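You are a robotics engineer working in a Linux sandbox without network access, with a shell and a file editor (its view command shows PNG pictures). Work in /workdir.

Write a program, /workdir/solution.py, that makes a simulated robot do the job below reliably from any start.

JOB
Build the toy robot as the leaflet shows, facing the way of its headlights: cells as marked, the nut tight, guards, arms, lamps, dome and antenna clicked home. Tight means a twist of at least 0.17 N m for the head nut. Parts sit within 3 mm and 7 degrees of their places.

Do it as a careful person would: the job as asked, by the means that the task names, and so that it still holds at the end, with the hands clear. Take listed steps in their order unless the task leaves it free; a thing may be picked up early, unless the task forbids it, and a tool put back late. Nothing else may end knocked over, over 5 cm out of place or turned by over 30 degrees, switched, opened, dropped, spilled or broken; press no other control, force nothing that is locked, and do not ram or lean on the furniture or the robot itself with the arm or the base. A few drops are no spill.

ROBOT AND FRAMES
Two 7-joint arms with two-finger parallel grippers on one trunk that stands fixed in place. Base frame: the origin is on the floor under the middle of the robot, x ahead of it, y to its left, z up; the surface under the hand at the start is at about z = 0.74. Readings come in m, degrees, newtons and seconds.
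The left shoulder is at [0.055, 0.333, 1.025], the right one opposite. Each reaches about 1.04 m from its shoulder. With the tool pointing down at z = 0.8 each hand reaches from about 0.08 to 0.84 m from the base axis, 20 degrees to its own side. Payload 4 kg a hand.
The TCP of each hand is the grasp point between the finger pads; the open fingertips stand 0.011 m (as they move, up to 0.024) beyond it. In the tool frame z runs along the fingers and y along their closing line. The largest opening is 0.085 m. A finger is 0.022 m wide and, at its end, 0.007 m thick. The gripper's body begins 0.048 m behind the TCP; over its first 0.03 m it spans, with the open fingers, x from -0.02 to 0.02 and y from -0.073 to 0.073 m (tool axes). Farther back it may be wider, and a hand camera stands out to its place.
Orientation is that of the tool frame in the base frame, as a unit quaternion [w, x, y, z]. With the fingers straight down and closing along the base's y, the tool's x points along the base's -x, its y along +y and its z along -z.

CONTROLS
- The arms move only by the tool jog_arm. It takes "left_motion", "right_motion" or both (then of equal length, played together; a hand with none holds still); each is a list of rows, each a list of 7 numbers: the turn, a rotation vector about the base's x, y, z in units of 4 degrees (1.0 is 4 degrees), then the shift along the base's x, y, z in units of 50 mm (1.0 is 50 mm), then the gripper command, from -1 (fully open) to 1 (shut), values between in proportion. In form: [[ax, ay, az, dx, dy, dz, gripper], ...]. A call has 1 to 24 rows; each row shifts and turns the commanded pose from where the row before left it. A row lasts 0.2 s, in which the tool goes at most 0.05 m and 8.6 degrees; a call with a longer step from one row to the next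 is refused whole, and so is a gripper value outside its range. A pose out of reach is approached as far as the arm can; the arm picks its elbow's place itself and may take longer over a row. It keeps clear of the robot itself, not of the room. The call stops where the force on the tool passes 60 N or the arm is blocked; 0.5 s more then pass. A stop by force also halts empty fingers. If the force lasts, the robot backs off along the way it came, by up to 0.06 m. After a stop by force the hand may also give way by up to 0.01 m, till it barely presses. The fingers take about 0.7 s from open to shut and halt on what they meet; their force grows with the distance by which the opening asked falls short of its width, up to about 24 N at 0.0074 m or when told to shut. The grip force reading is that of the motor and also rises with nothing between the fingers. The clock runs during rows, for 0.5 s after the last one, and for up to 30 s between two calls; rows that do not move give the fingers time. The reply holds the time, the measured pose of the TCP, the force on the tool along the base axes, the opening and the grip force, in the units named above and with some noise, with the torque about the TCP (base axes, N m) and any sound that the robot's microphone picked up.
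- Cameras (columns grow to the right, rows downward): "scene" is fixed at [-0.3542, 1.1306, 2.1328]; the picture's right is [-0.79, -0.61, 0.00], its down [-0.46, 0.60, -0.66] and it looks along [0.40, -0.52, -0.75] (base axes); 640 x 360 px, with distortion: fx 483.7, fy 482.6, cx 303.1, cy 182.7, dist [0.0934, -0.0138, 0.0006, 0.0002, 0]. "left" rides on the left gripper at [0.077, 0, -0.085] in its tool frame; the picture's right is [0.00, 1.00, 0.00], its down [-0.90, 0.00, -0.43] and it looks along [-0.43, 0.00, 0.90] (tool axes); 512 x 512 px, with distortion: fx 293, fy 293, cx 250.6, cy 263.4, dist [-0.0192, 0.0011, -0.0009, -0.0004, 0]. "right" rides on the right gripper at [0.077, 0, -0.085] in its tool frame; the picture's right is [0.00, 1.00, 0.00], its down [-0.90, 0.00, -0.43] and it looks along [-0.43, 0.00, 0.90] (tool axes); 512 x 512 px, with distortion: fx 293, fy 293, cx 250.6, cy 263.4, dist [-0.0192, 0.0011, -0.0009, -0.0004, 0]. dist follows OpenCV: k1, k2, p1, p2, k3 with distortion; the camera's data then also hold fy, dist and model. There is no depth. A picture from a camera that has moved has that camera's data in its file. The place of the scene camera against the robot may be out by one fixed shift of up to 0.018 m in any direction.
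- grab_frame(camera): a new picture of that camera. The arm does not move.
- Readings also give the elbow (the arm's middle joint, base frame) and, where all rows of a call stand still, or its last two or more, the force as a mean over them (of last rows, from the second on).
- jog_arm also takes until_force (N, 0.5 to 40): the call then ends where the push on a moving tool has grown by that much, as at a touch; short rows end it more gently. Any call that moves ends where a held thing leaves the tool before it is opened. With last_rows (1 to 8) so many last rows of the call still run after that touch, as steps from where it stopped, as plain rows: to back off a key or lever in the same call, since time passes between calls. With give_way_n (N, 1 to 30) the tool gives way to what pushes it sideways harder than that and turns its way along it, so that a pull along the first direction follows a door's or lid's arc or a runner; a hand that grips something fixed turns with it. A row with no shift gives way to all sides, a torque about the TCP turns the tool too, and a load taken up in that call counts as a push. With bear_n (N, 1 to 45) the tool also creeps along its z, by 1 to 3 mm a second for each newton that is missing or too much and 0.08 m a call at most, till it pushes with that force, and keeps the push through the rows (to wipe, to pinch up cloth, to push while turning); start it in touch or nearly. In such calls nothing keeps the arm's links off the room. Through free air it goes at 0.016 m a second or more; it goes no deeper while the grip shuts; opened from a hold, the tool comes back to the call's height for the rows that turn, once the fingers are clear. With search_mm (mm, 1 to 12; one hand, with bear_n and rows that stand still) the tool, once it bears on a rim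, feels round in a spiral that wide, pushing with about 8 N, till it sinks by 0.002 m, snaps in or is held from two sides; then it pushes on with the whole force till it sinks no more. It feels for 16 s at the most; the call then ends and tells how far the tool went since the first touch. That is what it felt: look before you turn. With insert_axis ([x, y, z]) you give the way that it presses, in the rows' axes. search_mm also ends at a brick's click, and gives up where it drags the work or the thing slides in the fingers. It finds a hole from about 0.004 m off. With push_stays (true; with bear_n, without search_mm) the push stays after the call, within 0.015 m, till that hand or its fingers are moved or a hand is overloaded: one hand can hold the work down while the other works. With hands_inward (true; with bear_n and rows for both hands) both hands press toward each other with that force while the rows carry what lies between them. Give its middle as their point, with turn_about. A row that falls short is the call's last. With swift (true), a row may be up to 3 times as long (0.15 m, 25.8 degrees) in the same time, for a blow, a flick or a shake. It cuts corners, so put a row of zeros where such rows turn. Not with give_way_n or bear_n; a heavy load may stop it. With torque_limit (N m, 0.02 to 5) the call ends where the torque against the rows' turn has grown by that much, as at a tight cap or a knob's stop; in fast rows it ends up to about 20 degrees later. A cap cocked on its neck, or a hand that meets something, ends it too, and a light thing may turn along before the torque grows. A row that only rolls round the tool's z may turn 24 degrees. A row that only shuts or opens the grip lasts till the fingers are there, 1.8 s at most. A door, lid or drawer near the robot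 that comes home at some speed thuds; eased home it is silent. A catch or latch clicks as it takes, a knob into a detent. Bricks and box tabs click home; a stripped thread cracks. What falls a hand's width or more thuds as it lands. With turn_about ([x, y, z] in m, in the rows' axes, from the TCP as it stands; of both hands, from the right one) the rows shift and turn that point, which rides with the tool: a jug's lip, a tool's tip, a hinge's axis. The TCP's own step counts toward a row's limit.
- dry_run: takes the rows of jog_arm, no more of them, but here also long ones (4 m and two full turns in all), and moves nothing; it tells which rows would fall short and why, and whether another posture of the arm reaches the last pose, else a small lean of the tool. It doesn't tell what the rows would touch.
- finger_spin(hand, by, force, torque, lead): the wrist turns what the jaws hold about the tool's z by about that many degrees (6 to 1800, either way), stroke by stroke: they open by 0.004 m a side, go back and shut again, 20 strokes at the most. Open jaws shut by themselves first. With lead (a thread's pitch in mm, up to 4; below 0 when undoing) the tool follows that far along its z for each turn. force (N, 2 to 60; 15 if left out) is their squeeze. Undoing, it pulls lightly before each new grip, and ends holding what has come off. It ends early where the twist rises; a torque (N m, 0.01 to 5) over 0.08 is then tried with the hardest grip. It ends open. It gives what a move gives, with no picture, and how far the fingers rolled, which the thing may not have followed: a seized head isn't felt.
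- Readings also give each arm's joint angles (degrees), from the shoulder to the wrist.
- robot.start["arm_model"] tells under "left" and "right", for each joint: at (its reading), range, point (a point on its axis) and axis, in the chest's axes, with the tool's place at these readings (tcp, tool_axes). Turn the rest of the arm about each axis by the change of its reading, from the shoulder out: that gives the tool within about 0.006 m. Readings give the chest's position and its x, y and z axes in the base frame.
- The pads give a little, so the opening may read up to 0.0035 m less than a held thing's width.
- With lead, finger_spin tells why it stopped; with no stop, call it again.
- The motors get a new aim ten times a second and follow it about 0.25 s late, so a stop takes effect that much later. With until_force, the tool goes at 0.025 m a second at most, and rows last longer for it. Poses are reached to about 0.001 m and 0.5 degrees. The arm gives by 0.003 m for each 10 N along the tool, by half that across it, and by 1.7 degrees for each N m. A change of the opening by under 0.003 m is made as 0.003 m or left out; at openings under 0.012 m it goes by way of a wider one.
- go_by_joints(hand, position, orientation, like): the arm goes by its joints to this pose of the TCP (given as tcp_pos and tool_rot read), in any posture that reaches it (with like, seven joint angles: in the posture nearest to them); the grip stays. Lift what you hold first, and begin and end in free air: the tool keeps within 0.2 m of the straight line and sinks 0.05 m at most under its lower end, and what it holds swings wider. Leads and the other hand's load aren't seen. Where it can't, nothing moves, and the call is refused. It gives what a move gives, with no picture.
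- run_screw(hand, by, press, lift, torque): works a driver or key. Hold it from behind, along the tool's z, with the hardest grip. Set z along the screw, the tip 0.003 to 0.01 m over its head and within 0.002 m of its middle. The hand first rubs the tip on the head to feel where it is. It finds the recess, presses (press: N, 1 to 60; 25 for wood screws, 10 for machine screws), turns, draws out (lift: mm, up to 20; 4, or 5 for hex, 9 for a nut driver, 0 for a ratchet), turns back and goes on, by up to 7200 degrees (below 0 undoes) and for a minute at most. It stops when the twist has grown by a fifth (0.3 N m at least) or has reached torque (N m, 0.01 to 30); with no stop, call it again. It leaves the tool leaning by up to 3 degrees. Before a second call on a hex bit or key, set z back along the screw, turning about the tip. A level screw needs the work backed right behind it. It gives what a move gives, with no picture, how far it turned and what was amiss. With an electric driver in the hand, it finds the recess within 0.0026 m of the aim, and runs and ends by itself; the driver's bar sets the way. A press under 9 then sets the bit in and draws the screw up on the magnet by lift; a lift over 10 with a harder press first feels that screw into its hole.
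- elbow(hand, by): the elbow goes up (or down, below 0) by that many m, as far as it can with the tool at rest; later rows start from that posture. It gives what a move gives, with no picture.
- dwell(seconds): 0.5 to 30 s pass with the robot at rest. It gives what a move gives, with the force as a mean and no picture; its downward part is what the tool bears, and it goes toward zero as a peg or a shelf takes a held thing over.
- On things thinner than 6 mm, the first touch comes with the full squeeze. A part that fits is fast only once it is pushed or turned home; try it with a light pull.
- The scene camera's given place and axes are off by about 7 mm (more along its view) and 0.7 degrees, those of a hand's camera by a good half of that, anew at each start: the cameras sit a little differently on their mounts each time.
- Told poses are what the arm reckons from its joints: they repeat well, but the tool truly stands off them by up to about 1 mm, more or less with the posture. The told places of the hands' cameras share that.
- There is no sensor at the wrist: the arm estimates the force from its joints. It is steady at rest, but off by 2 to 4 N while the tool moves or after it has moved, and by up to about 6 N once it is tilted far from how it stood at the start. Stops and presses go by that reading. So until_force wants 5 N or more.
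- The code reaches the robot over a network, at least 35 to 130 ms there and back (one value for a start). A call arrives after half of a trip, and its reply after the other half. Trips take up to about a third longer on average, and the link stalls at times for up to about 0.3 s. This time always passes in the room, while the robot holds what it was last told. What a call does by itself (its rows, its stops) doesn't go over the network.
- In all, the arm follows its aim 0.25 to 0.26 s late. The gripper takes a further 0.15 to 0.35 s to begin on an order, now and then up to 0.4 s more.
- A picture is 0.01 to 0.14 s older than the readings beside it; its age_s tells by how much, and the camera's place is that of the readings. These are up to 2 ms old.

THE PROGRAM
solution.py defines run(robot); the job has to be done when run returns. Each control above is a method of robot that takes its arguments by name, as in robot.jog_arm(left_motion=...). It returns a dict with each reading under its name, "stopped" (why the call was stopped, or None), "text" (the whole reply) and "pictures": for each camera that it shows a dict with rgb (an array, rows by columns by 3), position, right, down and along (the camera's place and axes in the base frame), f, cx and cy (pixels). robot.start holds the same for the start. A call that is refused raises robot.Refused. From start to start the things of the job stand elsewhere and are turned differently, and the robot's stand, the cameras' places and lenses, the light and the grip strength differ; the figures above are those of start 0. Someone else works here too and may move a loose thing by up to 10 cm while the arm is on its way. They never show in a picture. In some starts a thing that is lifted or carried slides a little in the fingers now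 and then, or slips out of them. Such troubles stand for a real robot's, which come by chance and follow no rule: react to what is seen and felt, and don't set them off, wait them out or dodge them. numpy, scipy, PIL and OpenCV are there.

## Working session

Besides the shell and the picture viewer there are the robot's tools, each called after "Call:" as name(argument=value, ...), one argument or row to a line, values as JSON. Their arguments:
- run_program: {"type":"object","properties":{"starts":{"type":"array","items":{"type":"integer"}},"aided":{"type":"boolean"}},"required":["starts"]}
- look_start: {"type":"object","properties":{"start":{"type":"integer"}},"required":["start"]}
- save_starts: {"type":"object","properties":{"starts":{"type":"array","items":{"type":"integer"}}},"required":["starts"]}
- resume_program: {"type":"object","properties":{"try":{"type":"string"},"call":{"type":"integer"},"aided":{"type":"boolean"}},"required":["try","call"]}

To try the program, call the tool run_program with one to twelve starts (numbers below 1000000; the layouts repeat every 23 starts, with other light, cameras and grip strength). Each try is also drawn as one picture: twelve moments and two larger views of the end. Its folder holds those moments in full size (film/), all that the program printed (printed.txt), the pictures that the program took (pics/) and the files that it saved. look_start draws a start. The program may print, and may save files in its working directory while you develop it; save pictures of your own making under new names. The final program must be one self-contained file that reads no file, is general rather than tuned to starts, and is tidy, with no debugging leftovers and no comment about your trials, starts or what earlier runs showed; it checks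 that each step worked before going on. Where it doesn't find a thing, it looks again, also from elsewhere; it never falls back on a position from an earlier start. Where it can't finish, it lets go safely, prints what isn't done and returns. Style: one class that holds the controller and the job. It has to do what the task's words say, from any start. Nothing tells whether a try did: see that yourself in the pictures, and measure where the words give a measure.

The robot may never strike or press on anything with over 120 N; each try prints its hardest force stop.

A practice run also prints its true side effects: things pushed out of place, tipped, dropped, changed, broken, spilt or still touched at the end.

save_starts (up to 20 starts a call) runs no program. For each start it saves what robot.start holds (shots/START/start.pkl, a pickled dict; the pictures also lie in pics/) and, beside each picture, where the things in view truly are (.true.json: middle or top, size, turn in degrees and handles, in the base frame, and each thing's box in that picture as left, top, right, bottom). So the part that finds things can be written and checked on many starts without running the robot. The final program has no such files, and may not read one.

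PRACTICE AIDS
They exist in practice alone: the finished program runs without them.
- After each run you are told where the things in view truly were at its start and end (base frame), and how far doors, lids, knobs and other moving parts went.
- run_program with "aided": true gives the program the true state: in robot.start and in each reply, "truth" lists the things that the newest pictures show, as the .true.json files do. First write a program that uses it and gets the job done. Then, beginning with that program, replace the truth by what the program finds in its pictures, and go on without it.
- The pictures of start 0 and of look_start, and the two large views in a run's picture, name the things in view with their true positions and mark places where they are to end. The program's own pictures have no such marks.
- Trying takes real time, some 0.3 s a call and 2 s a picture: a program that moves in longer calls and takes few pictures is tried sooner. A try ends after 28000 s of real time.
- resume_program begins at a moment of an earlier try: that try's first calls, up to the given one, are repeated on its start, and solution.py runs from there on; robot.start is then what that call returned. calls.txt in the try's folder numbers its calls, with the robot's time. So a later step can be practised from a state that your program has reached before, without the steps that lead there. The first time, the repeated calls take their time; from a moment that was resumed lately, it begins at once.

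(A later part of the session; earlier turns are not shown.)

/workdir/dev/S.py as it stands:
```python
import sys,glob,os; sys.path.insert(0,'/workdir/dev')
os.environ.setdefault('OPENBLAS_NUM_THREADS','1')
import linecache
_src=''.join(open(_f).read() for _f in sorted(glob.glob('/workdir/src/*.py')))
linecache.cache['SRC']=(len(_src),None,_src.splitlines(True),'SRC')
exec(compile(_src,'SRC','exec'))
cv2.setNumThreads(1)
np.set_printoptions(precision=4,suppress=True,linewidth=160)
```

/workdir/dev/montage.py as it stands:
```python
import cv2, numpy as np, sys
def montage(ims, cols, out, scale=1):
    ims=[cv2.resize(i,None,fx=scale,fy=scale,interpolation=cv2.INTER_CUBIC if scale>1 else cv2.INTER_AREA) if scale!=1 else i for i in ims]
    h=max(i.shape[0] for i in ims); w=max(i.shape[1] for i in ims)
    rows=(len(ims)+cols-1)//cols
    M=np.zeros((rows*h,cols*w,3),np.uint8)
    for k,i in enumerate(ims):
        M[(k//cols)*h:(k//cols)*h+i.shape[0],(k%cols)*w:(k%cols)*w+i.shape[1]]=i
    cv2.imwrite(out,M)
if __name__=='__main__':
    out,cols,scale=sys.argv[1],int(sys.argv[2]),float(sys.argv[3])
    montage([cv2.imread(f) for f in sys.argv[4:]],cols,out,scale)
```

```bash
cd /workdir; cat src/e_render.py src/f_colour.py src/g_fit.py
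```

```text
# ---------------------------------------------------------------- drawing shapes into a view

def project(view, points):
    """Pixels and depths of world points."""
    local = (np.asarray(points) - view.camera[:3, 3]) @ view.camera[:3, :3]
    return view.focal * local[..., :2] / np.maximum(local[..., 2:], 1e-3) + view.centre, local[..., 2]


def rays(view, pixels):
    flat = (np.asarray(pixels, float) - view.centre) / view.focal
    return unit(np.concatenate([flat, np.ones(flat.shape[:-1] + (1,))], axis=-1) @ view.camera[:3, :3].T)


def at_height(view, pixels, z):
    d = rays(view, pixels)
    return view.camera[:3, 3] + d * (z - view.camera[2, 3]) / np.minimum(d[..., 2:], -1e-3)


def window(view, shape, T, margin):
    """The pixel box (left, top, right, bottom) round a shape, or None if it is out of view."""
    pixels, depth = project(view, moved(T, shape.corners))
    pixels = pixels[depth > 0.02]
    if not len(pixels):
        return None
    size = view.image.shape[1::-1]
    low = np.clip(np.floor(pixels.min(0) - margin), 0, size).astype(int)
    high = np.clip(np.ceil(pixels.max(0) + margin), 0, size).astype(int)
    return None if np.any(high - low <= margin) else np.r_[low, high]


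def spans(first, last):
    """For ranges of integers: the range that each member belongs to, and the member."""
    count = np.maximum(last - first + 1, 0)
    owner = np.repeat(np.arange(len(count)), count)
    return owner, np.arange(len(owner)) - np.repeat(np.cumsum(count) - count - first, count)


def render(view, bodies, box, step=1):
    """The nearest face at every step-th pixel of the box; face -1 stands for nothing."""
    corners = np.concatenate([moved(T, s.points)[s.faces] for s, T in bodies])
    normals = np.concatenate([s.normals @ T[:3, :3].T for s, T in bodies])
    levels = np.sum(normals * corners[:, 0], axis=1)
    pixels, depth = project(view, corners)
    pixels = (pixels - box[:2]) / step
    width, height = (box[2:] - box[:2] + step - 1) // step
    clearance = normals @ view.camera[:3, 3] - levels
    keep = np.flatnonzero((clearance > 1e-6) & (depth.min(1) > 0.012) & (pixels[..., 0].max(1) >= 0)
                          & (pixels[..., 0].min(1) <= width))
    tri = pixels[keep]
    tri = np.take_along_axis(tri, np.argsort(tri[..., 1], axis=1)[..., None], axis=1)
    face, row = spans(np.ceil(np.maximum(tri[:, 0, 1], 0)).astype(int),
                      np.floor(np.minimum(tri[:, 2, 1], height - 1)).astype(int))
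    (x0, y0), (x1, y1), (x2, y2) = tri[face].transpose(1, 2, 0)
    long = x0 + (x2 - x0) * (row - y0) / (y2 - y0 + 1e-9)
    short = np.where(row < y1, x0 + (x1 - x0) * (row - y0) / (y1 - y0 + 1e-9),
                     x1 + (x2 - x1) * (row - y1) / (y2 - y1 + 1e-9))
    line, column = spans(np.ceil(np.clip(np.minimum(long, short), 0, width)).astype(int),
                         np.floor(np.clip(np.maximum(long, short), -1, width - 1)).astype(int))
    face = keep[face]
    slope = -(normals[face] @ view.camera[:3, :3]) / clearance[face, None]
    start = (slope[:, 0] * (box[0] - view.centre[0]) / view.focal[0]
             + slope[:, 1] * (box[1] + step * row - view.centre[1]) / view.focal[1] + slope[:, 2])
    nearness = start[line] + (slope[:, 0] * step / view.focal[0])[line] * column
    keys = np.full(width * height, -1)
    np.maximum.at(keys, (row * width)[line] + column, (nearness * 1e6).astype(np.int64) << 20 | face[line])
    return Record(face=np.where(keys < 0, -1, keys & 0xFFFFF).reshape(height, width), box=box, step=step,
                  normals=np.r_[normals, [UP]], levels=np.r_[levels, -10.0],
                  materials=np.concatenate([s.materials for s, _ in bodies] + [[MATERIAL["other"]]]),
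                  body=np.concatenate([np.full(len(s.faces), k) for k, (s, _) in enumerate(bodies)] + [[-1]]))


def outline(view, shape, T, others, spacing=2.5):
    """Points on the visible edges of a shape, with the materials to their two sides."""
    box = window(view, shape, T, 5)
    if box is None:
        return None
    eye = moved(inverse(T), view.camera[:3, 3])
    facing = np.sum(shape.normals * (eye - shape.points[shape.faces[:, 0]]), axis=1)[shape.beside] > 0
    edges = shape.edges[(facing[:, 0] != facing[:, 1]) | (shape.sharp & facing[:, 0])]
    ends, depth = project(view, moved(T, shape.points[edges]))
    along = ends[:, 1] - ends[:, 0]
    length = np.minimum(np.linalg.norm(along, axis=1), 900) * (depth.min(1) > 0.02) / spacing
    reached = np.r_[0, np.cumsum(length)]
    edge, tick = spans(np.ceil(reached[:-1]).astype(int), np.ceil(reached[1:]).astype(int) - 1)
    share = ((tick - reached[edge]) / length[edge])[:, None]
    points = (1 - share) * shape.points[edges[edge, 0]] + share * shape.points[edges[edge, 1]]
    world = moved(T, points)
    normal = unit(along[edge])[:, ::-1] * (1, -1)
    probes = project(view, world)[0][:, None] + np.array([-1.3, 1.3, -3.0, 3.0])[:, None] * normal[:, None]
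    probes = np.round(probes).astype(int) - box[:2]
    inside = np.all((probes >= 0) & (probes < box[2:] - box[:2]), axis=(1, 2))
    drawn = render(view, [(shape, T)] + others, box)
    face = drawn.face[tuple(np.clip(probes, 0, box[2:] - box[:2] - 1)[..., ::-1].transpose(2, 0, 1))]
    normals, materials, body = drawn.normals[face], drawn.materials[face], drawn.body[face]
    above = np.sum(normals * world[:, None], axis=2) - drawn.levels[face]
    reach = 0.8 * MM + 2.5 * np.linalg.norm(world - view.camera[:3, 3], axis=1, keepdims=True) / view.focal[0]
    own = (np.abs(above) < reach) & (body == 0)
    crease = own[:, 0] & own[:, 1] & (materials[:, 0] == materials[:, 1])
    keep = inside & own[:, :2].any(1) & np.all(above[:, :2] > -reach, axis=1)
    keep &= np.all(materials != MATERIAL["hand"], axis=1)
    keep &= ~crease | (np.sum(normals[:, 0] * normals[:, 1], axis=1) < 0.86)
    plain = np.all((materials[:, :2] == materials[:, 2:]) & (np.sum(normals[:, :2] * normals[:, 2:], axis=2) > 0.8), axis=1)
    return Record(points=points[keep], normal=normal[keep], materials=materials[keep, :2], plain=plain[keep],
                  edges=edges[edge][keep], share=share[keep]) if keep.sum() > 3 else None



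# ---------------------------------------------------------------- colours

# Each material's shades against the mat: share; mean brightness, blueness, redness; their spread (Cholesky).
SHADES = {
    "mat": [(100, -0.2, -0.3, 0, 18, 0.2, 2, -0.3, 0, 1.8)],
    "wood": [(100, 0.7, -17, 14, 19, 0.7, 2.6, -1.4, -1, 2.5)],
    "blue": [(5, -78, 53, -27, 23, -0.1, 6.6, 0, -2.3, 3),
             (26, -75, 47, -23, 26, -0.1, 8.9, 0.6, -4.6, 3.3),
             (69, -3, 58, -27, 21, -1.9, 7.9, 1.3, -5, 2.3)],
    "navy": [(53, -46, 78, -25, 24, 3.8, 6.9, -1.2, -3.3, 2.7),
             (47, -21, 71, -21, 24, -5.9, 9.1, 2.7, -3.7, 2.3)],
    "red": [(7, -90, -14, 102, 27, 2.1, 3.8, -3.1, -4.3, 13),
            (54, -52, -7.1, 112, 21, 1.9, 3.8, -3.8, -7.3, 8.4),
            (39, -20, 6.1, 68, 21, 2.7, 3.8, -11, -11, 9.8)],
    "green": [(63, -58, -68, -91, 21, 1.7, 5, -1.7, 5, 6.5),
              (37, -32, -50, -77, 25, 12, 11, 11, 11, 3.6)],
    "orange": [(23, -53, -51, 59, 33, 1.9, 8.2, -1.6, -5.2, 3.4),
               (77, -43, -70, 70, 24, -2.8, 6.3, -0.4, -2.1, 3)],
    "gold": [(32, -52, -60, 22, 30, 4.3, 13, -2.6, -3.1, 3),
             (37, -42, -87, 25, 29, -3.3, 8.3, -3, -0.9, 3.5),
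             (31, 27, -56, -2.1, 15, 1.8, 10, -0.8, -1.8, 5.1)],
    "grey": [(20, -47, 7.7, -2.6, 24, 1.5, 4.4, -0.4, -1.4, 2.4),
             (80, 14, 17, -6.9, 24, 0.9, 2.3, -0.4, -0.4, 1.8)],
    "black": [(17, -147, -6.2, 5.1, 29, 2.2, 6.4, -1, -1.5, 3.8),
              (83, -90, 9.6, -2.4, 29, 3, 3.6, -1.6, -0.6, 2.6)],
    "cream": [(18, -13, -2.6, 2.2, 23, -0.3, 3.6, -0.3, -1.4, 2.5),
              (82, 29, 10, -4.3, 22, 1.9, 3.1, -1, -0.8, 1.9)],
    "steel": [(44, -40, -1.6, 3.5, 21, 1.9, 6, -0.8, -3.6, 3.1),
              (56, -17, 14, -5.1, 20, 1.3, 3.5, -0.6, -1.3, 2.2)],
    "brass": [(16, -80, -79, 37, 21, -0.1, 7.9, -1, -0.1, 7.4),
              (56, -24, -63, 20, 38, 4.4, 6.4, -5.1, -2, 3.2),
              (29, 33, -38, -3.3, 19, 7.2, 12, -4.7, -5.1, 5.2)],
    "glass": [(100, -4.3, -10, 0.1, 22, 1.5, 3.3, -1.2, -0.9, 2.1)],
}
TONE_LOW, TONE_STEP, TONE_COUNT = np.array([-230, -130, -120]), np.array([12, 2.5, 2.5]), (28, 100, 108)


def colour_tables():
    """For every tone and material: how well the two agree, and the log odds against the bare bench."""
    tone = TONE_LOW + TONE_STEP * (np.indices(TONE_COUNT).reshape(3, -1).T + 0.5)
    density = np.full((len(tone), len(MATERIALS)), 2e-8, np.float32)
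    for name, shades in SHADES.items():
        for share, *numbers in shades:
            spread = np.zeros((3, 3))
            spread[np.tril_indices(3)] = numbers[3:]
            far = np.sum(((tone - numbers[:3]) @ np.linalg.inv(spread).T) ** 2, axis=1)
            density[:, MATERIAL[name]] += share / 1400 / np.linalg.det(spread) * (1 + far / 8) ** -5.5
    fits = density / (density + 0.15 * density.max(1, keepdims=True) + 1e-7)
    fits[:, MATERIAL["other"]] = 1
    bench = 0.6 * density[:, [MATERIAL["mat"]]] + 0.4 * density[:, [MATERIAL["wood"]]]
    return fits, np.clip(np.log(density / (bench + 0.03 * density.max(1, keepdims=True) + 1e-7)), -3, 3)


COLOUR_FITS, COLOUR_ODDS = colour_tables()


def colour_index(view, colours):
    """Rows of the colour tables for colours from a view."""
    r, g, b = np.moveaxis(colours * (128 / view.white).astype(np.float32), -1, 0)
    total = r + g + b + 45
    tone = (100 * np.log(total / 429), 300 * (b - g) / total, 300 * (r - g) / total)
    return np.ravel_multi_index([((t - low) / step).astype(int) for t, low, step in zip(tone, TONE_LOW, TONE_STEP)],
                                TONE_COUNT, mode="clip")


def whiteness(views):
    """The colour of the mat in a camera's views."""
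    pixels = np.mgrid[4:508:6, 4:316:6].reshape(2, -1).T
    colours = []
    for view in views:
        x, y, _ = at_height(view, pixels, MAT_TOP).T
        colours.append(view.image[pixels[:, 1], pixels[:, 0]][(x > 0.2) & (x < 0.75) & (np.abs(y - 0.1) < 0.55)])
    colours = np.concatenate(colours) + 1.0
    tints = np.log(colours[:, ::2] / colours[:, 1:2])
    tint = np.array([0.145, -0.29])
    for width in (0.07, 0.05, 0.03, 0.03):
        weight = np.exp(-0.5 * np.sum(((tints - tint) / width) ** 2, axis=1)) * (colours[:, 1] > 60)
        tint = weight @ tints / weight.sum()
    return np.exp([tint[0], 0, tint[1]]) * (weight @ colours[:, 1] / weight.sum())


# ---------------------------------------------------------------- fitting shapes to edges

def bystanders(view, shape, T, bodies):
    """Those of the bodies, and the fingers, that may hide a shape or lie right behind it."""
    eye = view.camera[:3, 3]
    centre = moved(T, shape.centre) - eye
    spread = lambda radius, to: np.degrees(np.arcsin(min(1.0, radius / np.linalg.norm(to))))
    near = []
    for other, place in list(bodies) + [(view.fingers, view.tool)]:
        to = moved(place, other.centre) - eye
        if other is not shape or place is not T:
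            if angle(centre, to) < spread(shape.radius, centre) + spread(other.radius, to):
                near.append((other, place))
    return near


def edge_places(view, edge, pixels, reach):
    """Where the picture has an edge across from each outline point, and how far to trust it."""
    steps = np.arange(-reach - 2.5, reach + 2.6, 0.5)
    along = edge.normal[:, ::-1] * (1, -1)
    grid = pixels[:, None] + steps[:, None] * edge.normal[:, None]
    profile = sum(cv2.remap(view.image, (grid + k * along[:, None]).astype(np.float32), None, cv2.INTER_CUBIC,
                            borderMode=cv2.BORDER_REPLICATE).astype(np.float32) for k in (-1, 0, 1)) / 3
    slope = np.linalg.norm(profile[:, 6:-2] - profile[:, 2:-6], axis=2) / 2
    low, here, high = slope[:, :-2], slope[:, 1:-1], slope[:, 2:]
    first, second = (colour_index(view, side) for side in (profile[:, :-10], profile[:, 10:]))
    a, b = edge.materials[:, :1], edge.materials[:, 1:]
    suits = COLOUR_FITS[first, a] * COLOUR_FITS[second, b]
    suits = suits * np.where(a == b, 0.5, 1 - 0.8 * np.maximum(COLOUR_FITS[first, b] * (b > 0), COLOUR_FITS[second, a] * (a > 0)))
    merit = (here >= low) & (here >= high)
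    merit = merit * here ** 2 / (here ** 2 + 36) * (0.05 + suits)
    rows = np.arange(len(pixels))
    best = rows, np.argmax(merit * here ** 0.25 * np.exp(-0.5 * (steps[5:-5] / reach) ** 2), axis=1)
    shifts = steps[5:-5][best[1]] + 0.25 * (low - high)[best] / np.minimum((low - 2 * here + high)[best], -1e-6)
    trust = np.minimum(1.0, 2.5 * merit[best]) * np.where(edge.plain, 1.0, 0.4)
    return pixels + np.clip(shifts, -reach - 1, reach + 1)[:, None] * edge.normal, trust


def sighting(view, shape, T, bodies, reach):
    """The outline of a shape in a view, matched to the picture's edges."""
    size = view.focal[0] * shape.radius / np.linalg.norm(moved(T, shape.centre) - view.camera[:3, 3])
    edge = outline(view, shape, T, bystanders(view, shape, T, bodies), np.clip(size / 25, 1.2, 3.5))
    if edge is not None:
        edge.found, edge.trust = edge_places(view, edge, project(view, moved(T, edge.points))[0], reach)
    return edge


def evidence(view, edge, T, reach):
    """Normal equations for nudging T; the camera may be off by the view's slack (metres)."""
    world = moved(T, edge.points)
    pixels, depth = project(view, world)
    miss = np.sum((edge.found - pixels) * edge.normal, axis=1)
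    slope = np.c_[edge.normal * view.focal, -np.sum(edge.normal * (pixels - view.centre), axis=1)]
    slope = slope / depth[:, None] @ view.camera[:3, :3].T
    camera = np.c_[slope, np.cross(world - view.camera[:3, 3], slope)] * view.slack * (1, 1, 1, 2, 2, 2)
    swelling = 0.2 * np.diff(edge.materials == 0, axis=1) * np.where(edge.materials[:, :1] == 0, -1, 1)
    J = np.c_[slope, np.cross(world - T[:3, 3], slope), camera, swelling]
    weight = edge.trust / (1 + (miss / (0.2 + 0.3 * reach)) ** 2) ** 2
    weight = weight / (0.4 ** 2 * (1 + weight.sum() / 120))
    H, b = J.T @ (J * weight[:, None]), J.T @ (weight * miss)
    through = H[:6, 6:] @ np.linalg.inv(H[6:, 6:] + np.eye(7))
    return H[:6, :6] - through @ H[6:, :6], b[:6] - through @ b[6:], np.minimum(1, 2 * edge.trust) * (np.abs(miss) < 1.2)


def certainty(metres, degrees, frame=None, lever=np.zeros(3)):
    """The information matrix of spreads along, and about, the axes of a frame at the end of a lever."""
    spread = np.r_[np.broadcast_to(metres, 3), np.radians(np.broadcast_to(degrees, 3))]
    carried = np.eye(6)
    carried[:3, 3:] = np.cross(np.eye(3), lever).T
    carried = carried if frame is None else np.kron(np.eye(2), frame[:3, :3].T) @ carried
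    return carried.T @ np.diag(spread ** -2.0) @ carried


def fit(shape, guess, prior, views, bodies, reaches=(5, 3, 2, 1.5), start=None):
    """The pose near the guess that suits the views, and the share of its outline that they bear out."""
    T = guess if start is None else start
    H, matched = prior, []
    for reach in reaches:
        edges = [(view, sighting(view, shape, T, bodies, reach)) for view in views]
        for _ in range(3):
            H, b, matched = prior, prior @ offset(guess, T), []
            for view, edge in edges:
                if edge is not None:
                    more_H, more_b, good = evidence(view, edge, T, reach)
                    H, b, matched = H + more_H, b + more_b, matched + list(good)
            T = nudged(T, np.linalg.solve(H, b))
    return Record(T=T, information=H, seen=len(matched), match=np.sum(matched) / max(len(matched), 1))


def calibrate(views, landmarks, reaches):
    """Corrects the views and the landmarks: for each hand, its camera's mount and the bias of its readings."""
    hands = {hand: 12 * i for i, hand in enumerate(HANDS)}
    first = 12 * len(HANDS)
    prior = linalg.block_diag(*[certainty(4 * MM, 0.6), certainty(0.6 * MM, 1e-3)] * len(HANDS), *[m.prior for m in landmarks])
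    guesses = [mark.T for mark in landmarks]
    mounts = {view.hand: inverse(view.tool) @ view.camera for view in views}
    biases = {view.hand: nudged(np.eye(4), offset(view.tool, view.told)) for view in views}
    for reach in reaches:
        bodies = [(mark.shape, mark.T) for mark in landmarks]
        pairs = [(view, k, sighting(view, *body, bodies, reach)) for view in views for k, body in enumerate(bodies)]
        pairs += [(view, None, sighting(view, view.fingers, view.tool, [], reach)) for view in views]
        for _ in range(3):
            H, b = prior, prior @ np.concatenate(
                [np.r_[offset(MOUNT, mounts[hand]), offset(np.eye(4), biases[hand])] for hand in HANDS]
                + [offset(guess, mark.T) for guess, mark in zip(guesses, landmarks)])
            for view, k, edge in pairs:
                if edge is None:
                    continue
                T = view.tool if k is None else landmarks[k].T
                more_H, more_b, _ = evidence(view, edge, T, reach)
                link, carried = np.zeros((6, len(b))), np.eye(6)
                carried[:3, 3:] = np.cross(T[:3, 3] - view.camera[:3, 3], np.eye(3))
                link[:, hands[view.hand]:][:, :6] = -carried @ np.kron(np.eye(2), view.tool[:3, :3])
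                if k is not None:
                    link[:3, hands[view.hand] + 6:][:, :3] = -np.eye(3)
                    link[:, first + 6 * k:][:, :6] = np.eye(6)
                H, b = H + link.T @ more_H @ link, b + link.T @ more_b
            steps = iter(np.linalg.solve(H, b).reshape(-1, 6))
            for hand in HANDS:
                mounts[hand], biases[hand] = nudged(mounts[hand], next(steps)), nudged(biases[hand], next(steps))
            for mark in landmarks:
                mark.T = nudged(mark.T, next(steps))
            for view in views:
                view.tool = shift(biases[view.hand][:3, 3]) @ view.told
                view.camera = view.tool @ mounts[view.hand]
    return mounts, {hand: bias[:3, 3] for hand, bias in biases.items()}
```

```bash
cd /workdir; cat src/h_find.py; cat dev/dbg.py dev/vw.py dev/lg.py dev/build.py
```

```text
# ---------------------------------------------------------------- finding things on the bench

SIDES = [np.eye(4), turn(0, 90), turn(0, -90), turn(1, 90), turn(1, -90), turn(0, 180)]
ROUND = 24


def kind_of(name, key, spins, count=1, lies=()):
    """A part's telling material, how many turns about z leave it the same, and the sides that it often lies on."""
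    return Record(name=name, shape=SHAPES[name], key=MATERIAL[key], spins=spins, count=count,
                  lies=[SIDES[k] for k in (0, *lies)])


KINDS = {row[0]: kind_of(*row) for row in (
    ("base", "grey", 1), ("torso", "blue", 1), ("cover", "blue", 2), ("head", "grey", 1), ("guard", "red", 2, 2),
    ("panel", "cream", 1), ("antenna", "red", ROUND), ("waist ring", "black", ROUND), ("arm", "black", 1, 2, (1, 2)),
    ("cell", "navy", ROUND, 2, (1,)), ("dome", "orange", ROUND), ("backpack", "gold", 1, 1, (1, 2, 3, 4)),
    ("neck ring", "brass", ROUND), ("nut", "brass", ROUND, 1, (1, 5)), ("claw", "red", 1, 2),
    ("green lamp", "green", ROUND, 1, (1,)), ("red lamp", "red", ROUND, 1, (1,)))}
BENCH = np.array([(-0.183, -0.61), (0.34, 0.58)])


def lookup(view, points, table):
    """The entries of a picture-sized table under world points; zero out of view."""
    pixels, depth = project(view, points)
    pixels[depth < 0.02] = -9
    return cv2.remap(table, np.clip(pixels, -9, 999).astype(np.float32), None, cv2.INTER_NEAREST)


def uncovered(view, bodies):
    """The pixels that show neither the fingers nor one of the bodies."""
    size = view.image.shape[1::-1]
    free = render(view, list(bodies) + [(view.fingers, view.tool)], np.r_[0, 0, size], 2).face < 0
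    return cv2.erode(cv2.resize(free.astype(np.float32), size, interpolation=cv2.INTER_NEAREST), np.ones((3, 3)))


def on_bench(view, mat):
    """The pixels that look at the part of the table where things may lie."""
    size = view.image.shape[1::-1]
    pixels = np.stack(np.meshgrid(np.arange(1.5, size[0], 4), np.arange(1.5, size[1], 4)), axis=-1)
    local = moved(inverse(mat), at_height(view, pixels, TABLE_TOP))[..., :2]
    return cv2.resize(np.float32(np.all((local > BENCH[0]) & (local < BENCH[1]), axis=-1)), size)


def best_border(views, places, inside, outside):
    """The place that has wood on the outside of a border and none on its inside."""
    score = np.zeros(len(places))
    for view in views:
        wood = (cv2.blur(COLOUR_FITS[view.tones, MATERIAL["wood"]], (3, 3)) + 1) * uncovered(view, [])
        for k in range(0, len(places), 4000):
            within, beyond = (lookup(view, moved(places[k:k + 4000], side), wood) for side in (inside, outside))
            score[k:k + 4000] += np.sum((beyond - within) * (within * beyond > 0), axis=1)
    return places[np.argmax(score)]


def grid_of(xs, ys, z, yaws):
    x, y, yaw = np.reshape(np.meshgrid(xs, ys, yaws), (3, -1))
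    places = turn(2, yaw)
    places[:, :3, 3] = np.c_[x, y, np.full(len(x), z)]
    return places


def border(half_x, half_y, count):
    """Points along a rectangle's four sides."""
    corners = oblong(half_x, half_y)
    points = np.linspace(corners, np.roll(corners, -1, axis=0), count + 2)[1:-1].reshape(-1, 2)
    return np.c_[points, np.zeros(len(points))] * MM


def find_mat(views):
    places = grid_of(np.arange(0.3, 0.68, 0.008), np.arange(-0.14, 0.26, 0.008), MAT_TOP, (-3, -1.5, 0, 1.5, 3))
    guess = best_border(views, places, border(131, 421, 12), border(149, 439, 12))
    return fit(MAT, guess, certainty((0.01, 0.01, 1e-4), (0.02, 0.02, 2)), views, [], (8, 4, 2))


def find_leaflet(views, mat):
    card = turn(1, -65) @ shift(0.15, 0, 0)
    inside, outside = (moved(card, border(150 + d, 220 + d, 8)) for d in (-12, 12))
    places = mat @ grid_of(np.arange(0.1, 0.46, 0.012), np.arange(-0.5, 0.5, 0.012), TABLE_TOP - MAT_TOP, np.arange(-42, 43, 4))
    guess = best_border(views, places, inside, outside)
    return fit(LEAFLET, guess, certainty((0.01, 0.01, 0.001), (0.1, 0.1, 3)), views, [], (8, 5, 3))


def floor_under(mat, points):
    local = moved(inverse(mat), points)
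    return np.where(np.all(np.abs(local[..., :2]) < np.multiply(MAT_HALF, MM), axis=-1), MAT_TOP, TABLE_TOP)


def settled(shape, T, mat):
    """The pose in which a part comes to rest below T, and how sure that makes it; over the mat's edge it tips."""
    middle = moved(T, shape.middle)
    local = moved(inverse(mat), middle)
    beyond = np.abs(local[:2]) - np.multiply(MAT_HALF, MM)
    edge = mat @ turn(2, 90 * np.argmax(beyond) + 180 * (local[np.argmax(beyond)] < 0))
    tips = np.arange(0, 33, 2) if -2 * MM < beyond.max() < shape.radius else np.zeros(1)
    tipped = shift(middle) @ edge @ turn(1, tips) @ inverse(edge)
    tipped[:, :3, 3] = middle
    tipped = tipped @ shift(-middle) @ T
    points = moved(tipped, shape.cloud)
    lift = np.max(floor_under(mat, points) - points[..., 2], axis=1)
    best = np.argmin(lift + 1e-5 * tips)
    level = np.ptp(floor_under(mat, points[best] + 2 * MM * np.sign(points[best] - middle))) == 0
    prior = certainty((0.01, 0.01, 3e-4), (1.0, 1.0, 20)) if level else certainty((0.01, 0.01, 0.003), (4, 10, 20), edge)
    return shift(0, 0, lift[best]) @ tipped[best], prior


def likelihood(shape, T, views):
    """How the colours bear a pose out: the area (in square cm) that agrees less that which doesn't, and its share."""
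    total = area = 1e-9
    for view in views:
        box = window(view, shape, T, 1)
        if box is not None:
            drawn = render(view, [(shape, T)], box)
            part = np.s_[box[1]:box[3], box[0]:box[2]]
            weight = (drawn.face >= 0) * view.free[part] * (100 * project(view, T[:3, 3])[1] / view.focal[0]) ** 2
            total += np.sum(weight * COLOUR_ODDS[view.tones[part], drawn.materials[drawn.face]]) / 3
            area += weight.sum()
    return total, total / area


def hot_spots(kind, views, mat):
    """Places on the bench that show a part's telling colour, the likeliest first."""
    shape, step = kind.shape, 4 * MM
    x, y = np.meshgrid(*[np.arange(*ends, step) for ends in BENCH.T])
    points = moved(mat, np.stack([x, y, np.full(x.shape, min(abs(shape.middle[2]), 0.03) + 2 * MM)], axis=-1))
    heat = sum(lookup(v, points, np.maximum(COLOUR_ODDS[v.tones, kind.key] - 1, 0) * v.free) for v in views)
    heat = heat / np.maximum(sum(lookup(v, points, v.free) for v in views), 1)
    size = min(shape.radius, 0.06) / step
    heat = cv2.GaussianBlur(heat, (0, 0), 0.45 * size)
    peaks = (heat == ndimage.maximum_filter(heat, int(1.5 * size))) & (heat > 0.08 * heat.max() + 0.01)
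    return points[peaks][np.argsort(-heat[peaks])]


def guesses_at(kind, spot, views, mat, sides):
    """A part on each side and in each heading, slid about a spot to where its colours suit best; best first."""
    shape, spins = kind.shape, kind.spins
    size = min(shape.radius, 0.075)
    scale, half, slide = size / 15, 22, 12
    offsets = np.moveaxis(np.mgrid[-half - slide:half + slide + 1, -half - slide:half + slide + 1], 0, -1)
    points = spot + scale * np.stack([offsets[..., 1], -offsets[..., 0], 0 * offsets[..., 0]], axis=-1)
    merit = lambda v: lookup(v, points[half:-half, half:-half], v.free).mean() / np.linalg.norm(v.camera[:3, 3] - spot) ** 2
    layers = []
    for view in sorted(views, key=merit)[-2:]:
        eye = view.camera[:3, 3]
        overhead = Record(camera=pose(eye, turn(0, 180)), focal=np.full(2, (eye[2] - spot[2]) / scale),
                          centre=half + (eye - spot)[:2] * (1, -1) / scale)
        odds = {m: lookup(view, points, COLOUR_ODDS[view.tones, m] * view.free) for m in np.unique(shape.materials)}
        layers.append((overhead, odds))
    guesses = []
    for side in sides:
        upright = abs(side[2, 2]) > 0.5
        for yaw in np.arange(0, 360 / (spins if upright else 1), 15):
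            T = standing(shape, turn(2, yaw) @ side, np.r_[spot[:2], floor_under(mat, spot)])
            score = 0
            for overhead, odds in layers:
                drawn = render(overhead, [(shape, T)], np.array([0, 0, 2 * half + 1, 2 * half + 1]))
                materials = drawn.materials[drawn.face]
                score = score + sum(cv2.matchTemplate(odds[m], np.float32(materials == m), cv2.TM_CCORR) for m in odds)
            row, column = np.unravel_index(np.argmax(score), score.shape)
            guesses.append((score.max(), shift((column - slide) * scale, (slide - row) * scale, 0) @ T))
    return [T for _, T in sorted(guesses, key=lambda guess: -guess[0])]


def difference(kind, A, B):
    """The angle between two poses of a part, where turns that leave it the same don't count."""
    spins = kind.spins
    if spins == ROUND:
        return angle(A[:3, 2], B[:3, 2])
    return min(apart(A @ turn(2, 360 * k / spins), B)[1] for k in range(spins))


def judged(kind, guess, prior, views, bodies, reaches=(4, 2.5, 1.5)):
    """A fit with its colour evidence and its merit, which is near 1 for a true find."""
    found = fit(kind.shape, guess, prior, views, bodies, reaches)
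    area, fill = likelihood(kind.shape, found.T, views)
    found.merit = (found.match + fill) / 1.6
    found.score = max(area, 0) * found.merit ** 2
    return found


def identify(kind, spot, views, bodies, mat, sides, known=()):
    """The pose at a spot that the views bear out best; their uncovered pixels must be marked."""
    rivals = list(known)
    for T in guesses_at(kind, spot, views, mat, sides)[:30]:
        if len(rivals) < 5 and all(difference(kind, T, other) > 35 for other in rivals):
            rivals.append(T)
    fits = [judged(kind, *settled(kind.shape, T, mat), views, bodies) for T in rivals]
    fits.sort(key=lambda found: -found.score)
    others = [found.score for found in fits if difference(kind, found.T, fits[0].T) > 35]
    fits[0].lead = fits[0].score / max(others + [1e-9])
    return fits[0]


def facing(kind, T, views):
    """Evidence that a part stands as at T and not turned round, from the pixels in which the two would differ."""
    total = 0.0
    for view in views:
        box = window(view, kind.shape, T, 4)
        if box is not None:
            part = np.s_[box[1]:box[3], box[0]:box[2]]
            drawn = [render(view, [(kind.shape, T @ turn(2, a))], box) for a in (0, 180)]
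            this, that = (d.materials[d.face] for d in drawn)
            differ = ndimage.binary_erosion((this != that) & (this * that > 0), np.ones((2, 2))) * view.free[part]
            total += np.sum(differ * (COLOUR_FITS[view.tones[part], this] - COLOUR_FITS[view.tones[part], that]))
    return total


def mark_free(views, bodies, mat):
    for view in views:
        view.free = uncovered(view, bodies) * on_bench(view, mat)


def search(kind, views, bodies, mat, sides):
    """The best find of a part anywhere on the bench, among what the bodies leave uncovered."""
    mark_free(views, bodies, mat)
    best = Record(merit=0)
    for spot in hot_spots(kind, views, mat)[:5]:
        if best.merit < 0.85:
            best = max(best, identify(kind, spot, views, bodies, mat, sides), key=lambda found: found.merit)
    return best

import pickle, time, sys, traceback, os
np.set_printoptions(precision=2, suppress=True, linewidth=200)
cv2.setNumThreads(1)
LOG = open('log.txt', 'w', buffering=1)
def say(*a): print(*a, file=LOG)
B = None
ROBOT = [None]
NV = [0]
def _wrap_fit():
    global fit
    plain = fit
    def logged(shape, guess, prior, views, bodies, *a, **k):
        f = plain(shape, guess, prior, views, bodies, *a, **k)
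        B.lastfits.append(f); del B.lastfits[:-12]
        return f
    fit = logged
def d6(A, Bb, frame=None):
    d = offset(A, Bb); R = np.eye(3) if frame is None else frame[:3, :3]
    return '[%.1f %.1f %.1f | %.1f %.1f %.1f]' % (*(d[:3] @ R * 1000), *np.degrees(d[3:] @ R))
class Dbg(ToyBuilder):
    ncalls = 0; lastfits = []; cur = ''
    def call(self, control, **a):
        me = self
        class Spy:
            def __getattr__(_, name):
                def f(**k):
                    r = getattr(ROBOT[0], name)(**k); me.ncalls += 1; t = r['text']
                    extra = [l for l in t.split('\n') if not any(l.startswith(k) for k in ('time', 'left_', 'right_', 'chest', 'truth', 'left joints', 'right joints', 'stopped in'))]
                    h = k.get('hand') or ('left' if 'left_motion' in k else 'right')
                    if name == 'dwell' and me.held: h = me.held.hand
                    if r['stopped'] or name not in ('jog_arm', 'dwell', 'elbow') or 'bear_n' in k or 'heard' in t:
                        st = (r['stopped'] or '').replace('the force on the tool changed by as much as was asked; the commanded pose now lies on the row\'s line, as far along as the tool got', 'touch').replace('stopped in ', '')
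                        say('      #%d t=%.0f %s %s %s F=%s Tq=%s z=%.1f w=%.1f | %s' % (me.ncalls, r['time'], name, {q: v for q, v in k.items() if 'motion' not in q and q != 'insert_axis'}, st, np.array(r[h + '_contact_force']), np.array(r[h + '_ft_torque']), r[h + '_tcp_pos'][2] * 1000, r[h + '_grip_width'] * 1000, ' '.join(extra)[:400]))
                    return r
                return f
        self.robot = Spy()
        try: return super().call(control, **a)
        except InterruptedError as e: say('    !!', e); raise
        finally: self.robot = ROBOT[0]
    def recover(self, part):
        r = super().recover(part); say('    RECOVER', part.kind.name, r, part.last, part.T[:3, 3] if r else ''); return r
    def look(self, hand):
        v = super().look(hand); self.ncalls += 1; NV[0] += 1; v.n = NV[0]
        self.lastview = v
        return v
    def keep(self, v, tag, focus):
        if not hasattr(v, 'n'): return
        parts = [(p.kind.name, p.T, p is focus) for p in [*self.toy.values(), *self.loose] if p.T is not None]
        cv2.imwrite('v%03d.png' % v.n, v.image[:, :, ::-1])
        pickle.dump(dict(tag=self.cur + ' ' + tag, camera=v.camera, tool=v.tool, focal=v.focal, centre=v.centre, white=v.white, hand=v.hand, width=self.width(v.hand), parts=parts, fixtures=[T for _, T in self.fixtures], truth=self.state.get('truth')), open('v%03d_%s.pkl' % (v.n, tag), 'wb'))
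    def travel(self, hand, goal, opening=None):
        r = super().travel(hand, goal, opening)
        if not r: say('    TRAVEL FAILED', hand, goal[:3, 3], d6(goal, self.tool(hand)), self.state[hand + '_joint angles'], postures(hand, goal))
        return r
    def survey(self):
        super().survey(); say('survey t=%.0f cpu=%.0f' % (self.state['time'], time.process_time()), 'base', self.toy['base'].T[:2, 3], round(heading(self.toy['base'].T)), 'missing', [p.kind.name for p in self.loose if p.T is None])
    def mount(self, step):
        self.cur = step.label; say('== %s  #%d t=%.0f cpu=%.0f' % (step.label, self.ncalls, self.state['time'], time.process_time()))
        return super().mount(step)
    def take(self, part, move):
        a, b = move.start @ move.hold, move.goal @ move.hold
        say('  take %s %s cost %.1f lean %.0f/%.0f open %.0f at %s' % (part.kind.name, move.hand, move.cost, angle(a[:3, 2], -UP), angle(b[:3, 2], -UP), move.opening * 1000, part.T[:3, 3]))
        r = super().take(part, move); say('  taken', r, 'w=%.1f/%.1f' % (self.width(move.hand) * 1000, move.width * 1000)); return r
    def inspect(self, part, view):
        T = part.T; r = super().inspect(part, view); say('    v%d inspect' % view.n, r, d6(part.T, T), 'm=%.2f' % self.lastfits[-1].match); self.keep(view, 'inspect', part); return r
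    def regard_held(self, view):
        h = self.held.hold; r = super().regard_held(view)
        say('    v%d held %s m=%.2f n=%d' % (view.n, d6(inverse(self.held.hold), inverse(h)), self.lastfits[-1].match, self.lastfits[-1].seen)); self.keep(view, 'held', self.held); return r
    def track(self, view, parent=None):
        T = self.toy['base'].T; P = parent and inverse(T) @ parent.T; self.lastfits.clear(); r = super().track(view, parent); T2 = self.toy['base'].T
        say('    v%d toy %s m=%.2f' % (view.n, d6(T2, T, T), self.lastfits[0].match), ('parent %s m=%.2f' % (d6(inverse(T2) @ parent.T, P), self.lastfits[-1].match)) if len(self.lastfits) > 1 else '')
        if self.held: self.keep(view, 'held', self.held)
        return r
    def insert(self, step, move):
        r = super().insert(step, move); say('  inserted', r, 'height %.1f' % (getattr(self, 'height', 0) * 1000), 'F', np.array(self.state[move.hand + '_contact_force'])); return r
    def check(self, step, part, view):
        r = super().check(step, part, view); seat = nearest_alike(part.kind, self.toy[step.parent].T @ step.seat, part.T)
        say('  v%d CHECK %s %s %s m=%.2f' % (view.n, step.label, r, d6(part.T, seat, self.toy['base'].T), max(f.match for f in self.lastfits[1:]))); self.keep(view, 'check', part); return r

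def run(robot):
    global B
    ROBOT[0] = robot; _wrap_fit(); B = Dbg(robot)
    try: B.build(); print('built')
    except Exception as e: say(traceback.format_exc()); print('EXC', B.cur, repr(e))
    print('t=%.0f cpu=%.0f' % (B.state['time'], time.process_time()))
from V import *
import glob,sys
def loadv(run,n,tag='*'):
    f=sorted(glob.glob(f'/workdir/runs/{run}/v{n:03d}_{tag}.pkl'))[0]; d=pickle.load(open(f,'rb'))
    v=Record(image=cv2.imread(f'/workdir/runs/{run}/v{n:03d}.png')[:,:,::-1].copy(),camera=d['camera'],tool=d['tool'],focal=d['focal'],centre=d['centre'],white=d['white'],hand=d['hand'],fingers=fing(round(d['width'],4)),slack=5e-5,width=d['width'])
    v.tones=colour_index(v,v.image).astype(np.int32); v.tag=d['tag']; v.parts=d['parts']; v.mat=d['fixtures'][1]; v.fix=[(LEAFLET,d['fixtures'][0]),(STANDS,v.mat)]
    v.focus=[(n,T) for n,T,f in d['parts'] if f]; v.others=[(SHAPES[n],T) for n,T,f in d['parts'] if not f]
    return v
def show(run,n,half=None,size=400,at=None,plain=False):
    v=loadv(run,n); name,T=v.focus[0]; sh=SHAPES[name]
    c=moved(T,sh.centre if at is None else np.array(at)*MM)
    near=[(s,U) for s,U in v.others if np.linalg.norm(moved(U,s.centre)-c)<s.radius+(half or sh.radius)]
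    im=draw(v,[(sh,T if not plain else shift(0,0,5)@T)]+([] if plain else near),c,half or sh.radius*1.3,size,gam=0.7)
    return label(im,f'{run[-7:]} v{n} {v.tag}')
def sheet(ims,name,cols=3):
    ims=ims+[ims[0]*0]*(-len(ims)%cols)
    cv2.imwrite(f'/workdir/view/{name}.png',np.vstack([np.hstack(ims[i:i+cols]) for i in range(0,len(ims),cols)]))
import sys,re
def nums(s): return [float(x) for x in re.findall(r'-?\d+\.\d',s)]
run=sys.argv[1]; only=sys.argv[2:]
import glob
for d in sorted(glob.glob(f'/workdir/runs/{run}*/log.txt')):
    print('#####',d.split('/')[-2]); t=open(d).read()
    for blk in re.split(r'(?m)^(?===)',t):
        L=blk.split('\n'); head=L[0]
        if only and not any(o in head for o in only): continue
        out=[]; bad=False
        for l in L[1:]:
            m=re.search(r'\[([^\]]*\|[^\]]*)\] m=(\S+)',l); big=False
            if m:
                v=nums(m.group(1)); big=max(map(abs,v[:3]))>1.8 or max(map(abs,v[3:]))>2.5 or float(m.group(2))<0.4
            if 'False' in l or 'FAIL' in l or '!!' in l or 'RECOVER' in l or 'Error' in l or 'thud' in l or 'crack' in l: bad=True
            if re.match(r'\s+v\d+ (held|toy|inspect)',l) and not big and 'False' not in l: continue
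            if l.startswith('  File') or '~~' in l or l.startswith('    return') or l.startswith('    raise') or l.startswith('    if') or l.startswith('    try') or l.startswith('Traceback') or l.startswith('  taken True') or not l: continue
            l=re.sub(r' Tq=\[[^\]]*\]','',l); l=re.sub(r' +',' ',l).replace("jog_arm ",'').replace("'",'')
            if big and 'CHECK' in l: bad=True
            out.append(l[:170])
        if bad or only or head.startswith('survey'): print(head); print('\n'.join(out))
import glob,sys
def source(upto='z'):
    return ''.join(open(f).read() for f in sorted(glob.glob('/workdir/src/*.py')) if f.split('/')[-1][0]<=upto)
if __name__=='__main__':
    s=source()
    if len(sys.argv)>1: s+='\n\n'+open(sys.argv[1]).read()
    open('/workdir/solution.py','w').write(s)
```

```bash
cd /workdir; ls; ls runs | tail -30; ls runs/010_start32 | head -20; ls view | head -50; cat dev/V.py; cat dev/p1.py; cat dev/r1.py
```

```text
dev
pics
runs
shots
solution.py
src
start0
view
003_start0
004_start1
005_start1
006_start1
007_start23
007_start25
007_start26
007_start27
008_start0
008_start10
008_start11
008_start12
008_start14
008_start16
008_start2
008_start20
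008_start3
008_start6
008_start7
008_start9
009_start12
009_start9
010_start32
010_start35
010_start48
010_start51
010_start53
010_start57
calls.txt
film
film.png
log.txt
pics
printed.txt
solution.py
v009.png
v009_inspect.pkl
v010.png
v010_inspect.pkl
v013.png
v013_inspect.pkl
v014.png
v014_held.pkl
v015.png
v015_held.pkl
v016.png
v016_check.pkl
v017.png
a.png
b.png
c.png
d0.png
d10.png
d14.png
d6.png
from S import *
import pickle,geo,time,functools
from montage import montage
@functools.lru_cache(None)
def fing(w): return mesh(finger_pieces(w),20)
def mkview(p,cam=None):
    K=geo.camK(p); m=cv2.initUndistortRectifyMap(K,np.array(p['dist']),None,K,p['rgb'].shape[1::-1],cv2.CV_32FC1)
    im=cv2.remap(p['rgb'],*m,cv2.INTER_CUBIC,borderMode=cv2.BORDER_REPLICATE)
    h=p['hand']; c=pose(p['position'],Rotation.from_matrix(geo.camR(p)).as_matrix())
    return Record(image=im,camera=(c if cam is None else cam).copy(),focal=np.array([p['f'],p['fy']]),centre=np.array([p['cx'],p['cy']]),hand=h,tool=c@inverse(MOUNT),told=c@inverse(MOUNT),opening=p['widths'][h],fingers=fing(round(p['widths'][h],4)),name=p.get('name'),truth=p.get('truth'),white=np.ones(3),slack=0.0005)
def load(s,run='008'): return [mkview(p) for p in pickle.load(open(f'/workdir/runs/{run}_start{s}/log.pkl','rb'))]
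def draw(view,bodies,c=None,half=None,size=330,others=[],gam=0.8):
    s0,T0=bodies[0]
    c=moved(T0,s0.centre) if c is None else np.array(c); half=half or s0.radius*1.15
    uv,d=project(view,c); r=half/max(d,.01)*293; s=size/(2*r)
    M=np.array([[-s,0,size/2+s*uv[0]],[0,-s,size/2+s*uv[1]]])
    im=cv2.warpAffine((255*(np.clip(view.image,0,255)/255)**gam)[:,:,::-1].astype(np.uint8),M,(size,size),flags=cv2.INTER_CUBIC)
    for k,(sh,T) in enumerate(bodies):
        o=outline(view,sh,T,bystanders(view,sh,T,bodies+others),max(1,5/s))
        if o is None: continue
        for p in project(view,moved(T,o.points))[0]@M[:,:2].T+M[:,2]:
            cv2.circle(im,(int(p[0]*16),int(p[1]*16)),12,(0,255,0) if k==0 else (255,255,0),-1,cv2.LINE_AA,4)
    return im
def at(x,y,z,yaw): return shift(x,y,z)@turn(2,yaw)
def label(im,t): cv2.putText(im,t,(2,12),0,0.42,(0,0,0),3); cv2.putText(im,t,(2,12),0,0.42,(255,255,255),1); return im
_load=load
def load(s,run='008'):
    V=_load(s,run)
    for h in HANDS:
        w=whiteness([v for v in V if v.hand==h])
        for v in V:
            if v.hand==h: v.white=w
    return V
PAL=np.array([(255,0,255),(110,130,140),(60,110,170),(255,140,40),(140,0,0),(0,0,255),(0,200,0),(0,128,255),(0,230,255),(220,220,220),(0,0,0),(190,255,220),(130,90,130),(0,130,150),(200,0,200),(40,40,40)],np.uint8)
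def classes(v):
    F=COLOUR_FITS[colour_index(v,v.image)].copy(); F[...,0]=.3; return PAL[F.argmax(-1)]
from d1 import *
def desc(m):
    a,b=m.start@m.hold,m.goal@m.hold
    return '%.1f%s %d/%d'%(m.cost,m.hand[0],angle(a[:3,2],-UP),angle(b[:3,2],-UP)*-np.sign(b[2,0]+1e-9))
def plan_all(s,verbose=True):
    mat,lf,out,cams=pickle.load(open(f'det{s}.pkl','rb')); mat=mat.T
    loose=[f for f in out if f.name!='base']; toy={'base':('base',out[0].T)}; res=[]; t00=time.time()
    for st in STEPS:
        t=time.time(); f=[f for f in loose if f.name==st.kind.name][0]; loose=[g for g in loose if g is not f]
        B=[(LEAFLET,lf.T),(STANDS,mat)]+[(SHAPES[g.name],g.T) for g in loose]+[(SHAPES[n],T) for n,T in toy.values()]
        maps=relief(mat,B); goals,fines=seats(st,toy[st.parent][1])
        direct=lambda T:best_move(st.kind,maps,T,goals,fines,st.depth+.03,st.label=='nut')
        m=direct(f.T); r=st.label+' '
        toy[st.label]=(f.name,toy[st.parent][1]@st.seat)
        if m.cost<6:
            if verbose or m.cost>4.5: res.append(r+desc(m))
            continue
        v=best_stopover(st.kind,maps,f.T,free_spot(maps,np.array([.42,.05])),lambda T:direct(T).cost)
        res.append(r.upper()+'(%d) direct %.1f via %s %.0fs'%(angle(f.T[:3,2],UP),m.cost,desc(v)+' up%d'%angle(v.goal[:3,2],UP) if np.isfinite(v.cost) else 'NONE',time.time()-t))
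    print(s,'%.0fs'%(time.time()-t00),out[0].T[:2,3].round(2),round(heading(out[0].T)),', '.join(res))
if __name__=='__main__':
    for s in map(int,sys.argv[1:]): plan_all(s,s==0)
from S import *
import pickle,sys
def case(run,v,hand,joints,goal,other,held=None):
    d=pickle.load(open(f'/workdir/runs/{run}/{v}.pkl','rb'))
    mat=d['fixtures'][1]
    bodies=[(LEAFLET,d['fixtures'][0]),(STANDS,mat)]+[(SHAPES[n],T) for n,T,f in d['parts'] if not (held and f)]
    maps=relief(mat,bodies)
    joints=np.array(joints,float)
    start=forward(hand,joints)[0][0]
    print('start',start[:3,3],start[:3,2])
    points=np.concatenate([p for p,_ in hand_probes(0.03,0.08)[2:]])
    lifts = np.array([0, 20, 40, 70, 100, 140, 190, 250, 320]) * MM
    for nm,end in (('up',start),('down',goal)):
        print(nm,[(int(l*1000),bool(unobstructed(maps,points,[shift(l*UP)@end])[0]),round(float(reach_cost(hand,shift(l*UP)@end)[0]),1),bool(clear_of(other,np.array([shift(l*UP)@end]))[0])) for l in lifts])
    return maps,start,points
maps,start,points=case('009_start9','v016_check','right',[40.1, 63.5, 12.9, 39.4, -24.5, 89.7, -49.6],PARKS['right'],PARKS['left'])
j=np.array([40.1, 63.5, 12.9, 39.4, -24.5, 89.7, -49.6])
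print(route(maps,'right',j,start,PARKS['right'],points,PARKS['left']) is not None, swivel('right',j))
goal=forward('right',np.array([56.19,58.04,0,55.85,16.13,91.75,30.76]))[0][0]
j=np.array([74.0, 50.6, -0.1, 75.6, -1.6, 38.9, 4.3])
maps,start,points=case('009_start12','v017_inspect','right',j,goal,PARKS['left'],1)
print(route(maps,'right',j,start,goal,points,PARKS['left']) is not None)
import time;t=time.time();p=route(maps,'right',j,start,goal,points,PARKS['left']);print(time.time()-t,len(points),np.array(p)[::3,:3,3])
```

View /workdir/start0/pics/000_scene.png

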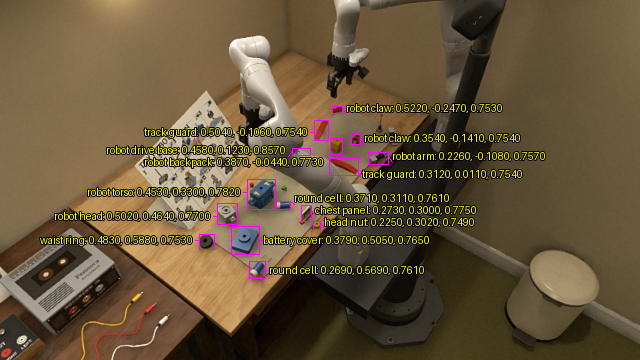

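```bash
cd /workdir; ls runs/010_start32/film runs/010_start32/pics | head -40; python dev/lg.py 010_start32 arm claw | cut -c1-200
```

```text
runs/010_start32/film:
00_0s.png
01_42s.png
02_96s.png
03_134s.png
04_189s.png
05_268s.png
06_420s.png
07_578s.png
08_865s.png
09_1009s.png
10_1181s.png
11_1328s.png

runs/010_start32/pics:
000_left.json
000_left.png
000_right.json
000_right.png
000_scene.json
000_scene.png
006_left.json
006_left.png
010_right.json
010_right.png
014_right.json
014_right.png
019_left.json
019_left.png
023_left.json
023_left.png
028_left.json
028_left.png
035_right.json
035_right.png
038_right.json
038_right.png
045_left.json
045_left.png
060_left.json
##### 010_start32
== left arm  #411 t=869 cpu=47
 take arm left cost 1.4 lean 9/9 open 28 at [ 0.56 -0.23 0.75]
 v64 held [0.8 -0.1 2.3 | -0.4 2.6 0.3] m=0.71 n=173
 inserted True height -1.6 F [0. 0.6 3.8]
 #440 t=918 {bear_n: 22} F=[-0.3 0.2 2.4] z=862.9 w=17.9 | 
 v65 CHECK left arm False [-0.1 -1.1 13.9 | 2.2 1.3 1.5] m=0.55
 v66 CHECK left arm False [-0.1 -0.9 13.7 | 1.5 0.9 1.2] m=0.59
== right arm  #446 t=924 cpu=52
 take arm right cost 1.6 lean 9/9 open 28 at [ 0.42 -0.18 0.75]
 inserted True height 0.5 F [-4.3 -0.8 6.4]
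 #471 t=967 {bear_n: 22} F=[-2.1 -3.8 21.4] z=912.2 w=17.9 | 
 v70 CHECK right arm False [-0.2 0.1 5.6 | 0.9 3.5 0.0] m=0.58
 v71 toy [0.0 0.0 0.0 | 0.0 0.0 0.0] m=0.00 
 v71 CHECK right arm False [0.0 0.0 0.0 | 0.0 0.0 0.0] m=0.00
== left claw  #478 t=980 cpu=54
 take claw left cost 2.3 lean 9/11 open 29 at [0.33 0.06 0.75]
 inserted True height -1.9 F [1.9 0.8 1. ]
 #504 t=1018 {} F=[1.9 0.8 1.2] z=931.3 w=23.1 | heard: thud
 v75 CHECK left claw False [-0.5 -0.3 -3.0 | 2.2 -1.1 -0.0] m=0.15
== right claw  #507 t=1022 cpu=56
 take claw right cost 2.5 lean 11/0 open 43 at [0.26 0.17 0.74]
 v77 held [0.1 -1.3 -0.2 | 2.9 0.8 0.2] m=0.59 n=290
 v80 held [-0.4 -0.1 -1.1 | -0.4 -3.0 0.3] m=0.50 n=286
 inserted True height -0.7 F [-1.4 0.5 2.3]
 v81 CHECK right claw True [0.1 0.0 -1.5 | -0.6 3.4 -0.5] m=0.68
```

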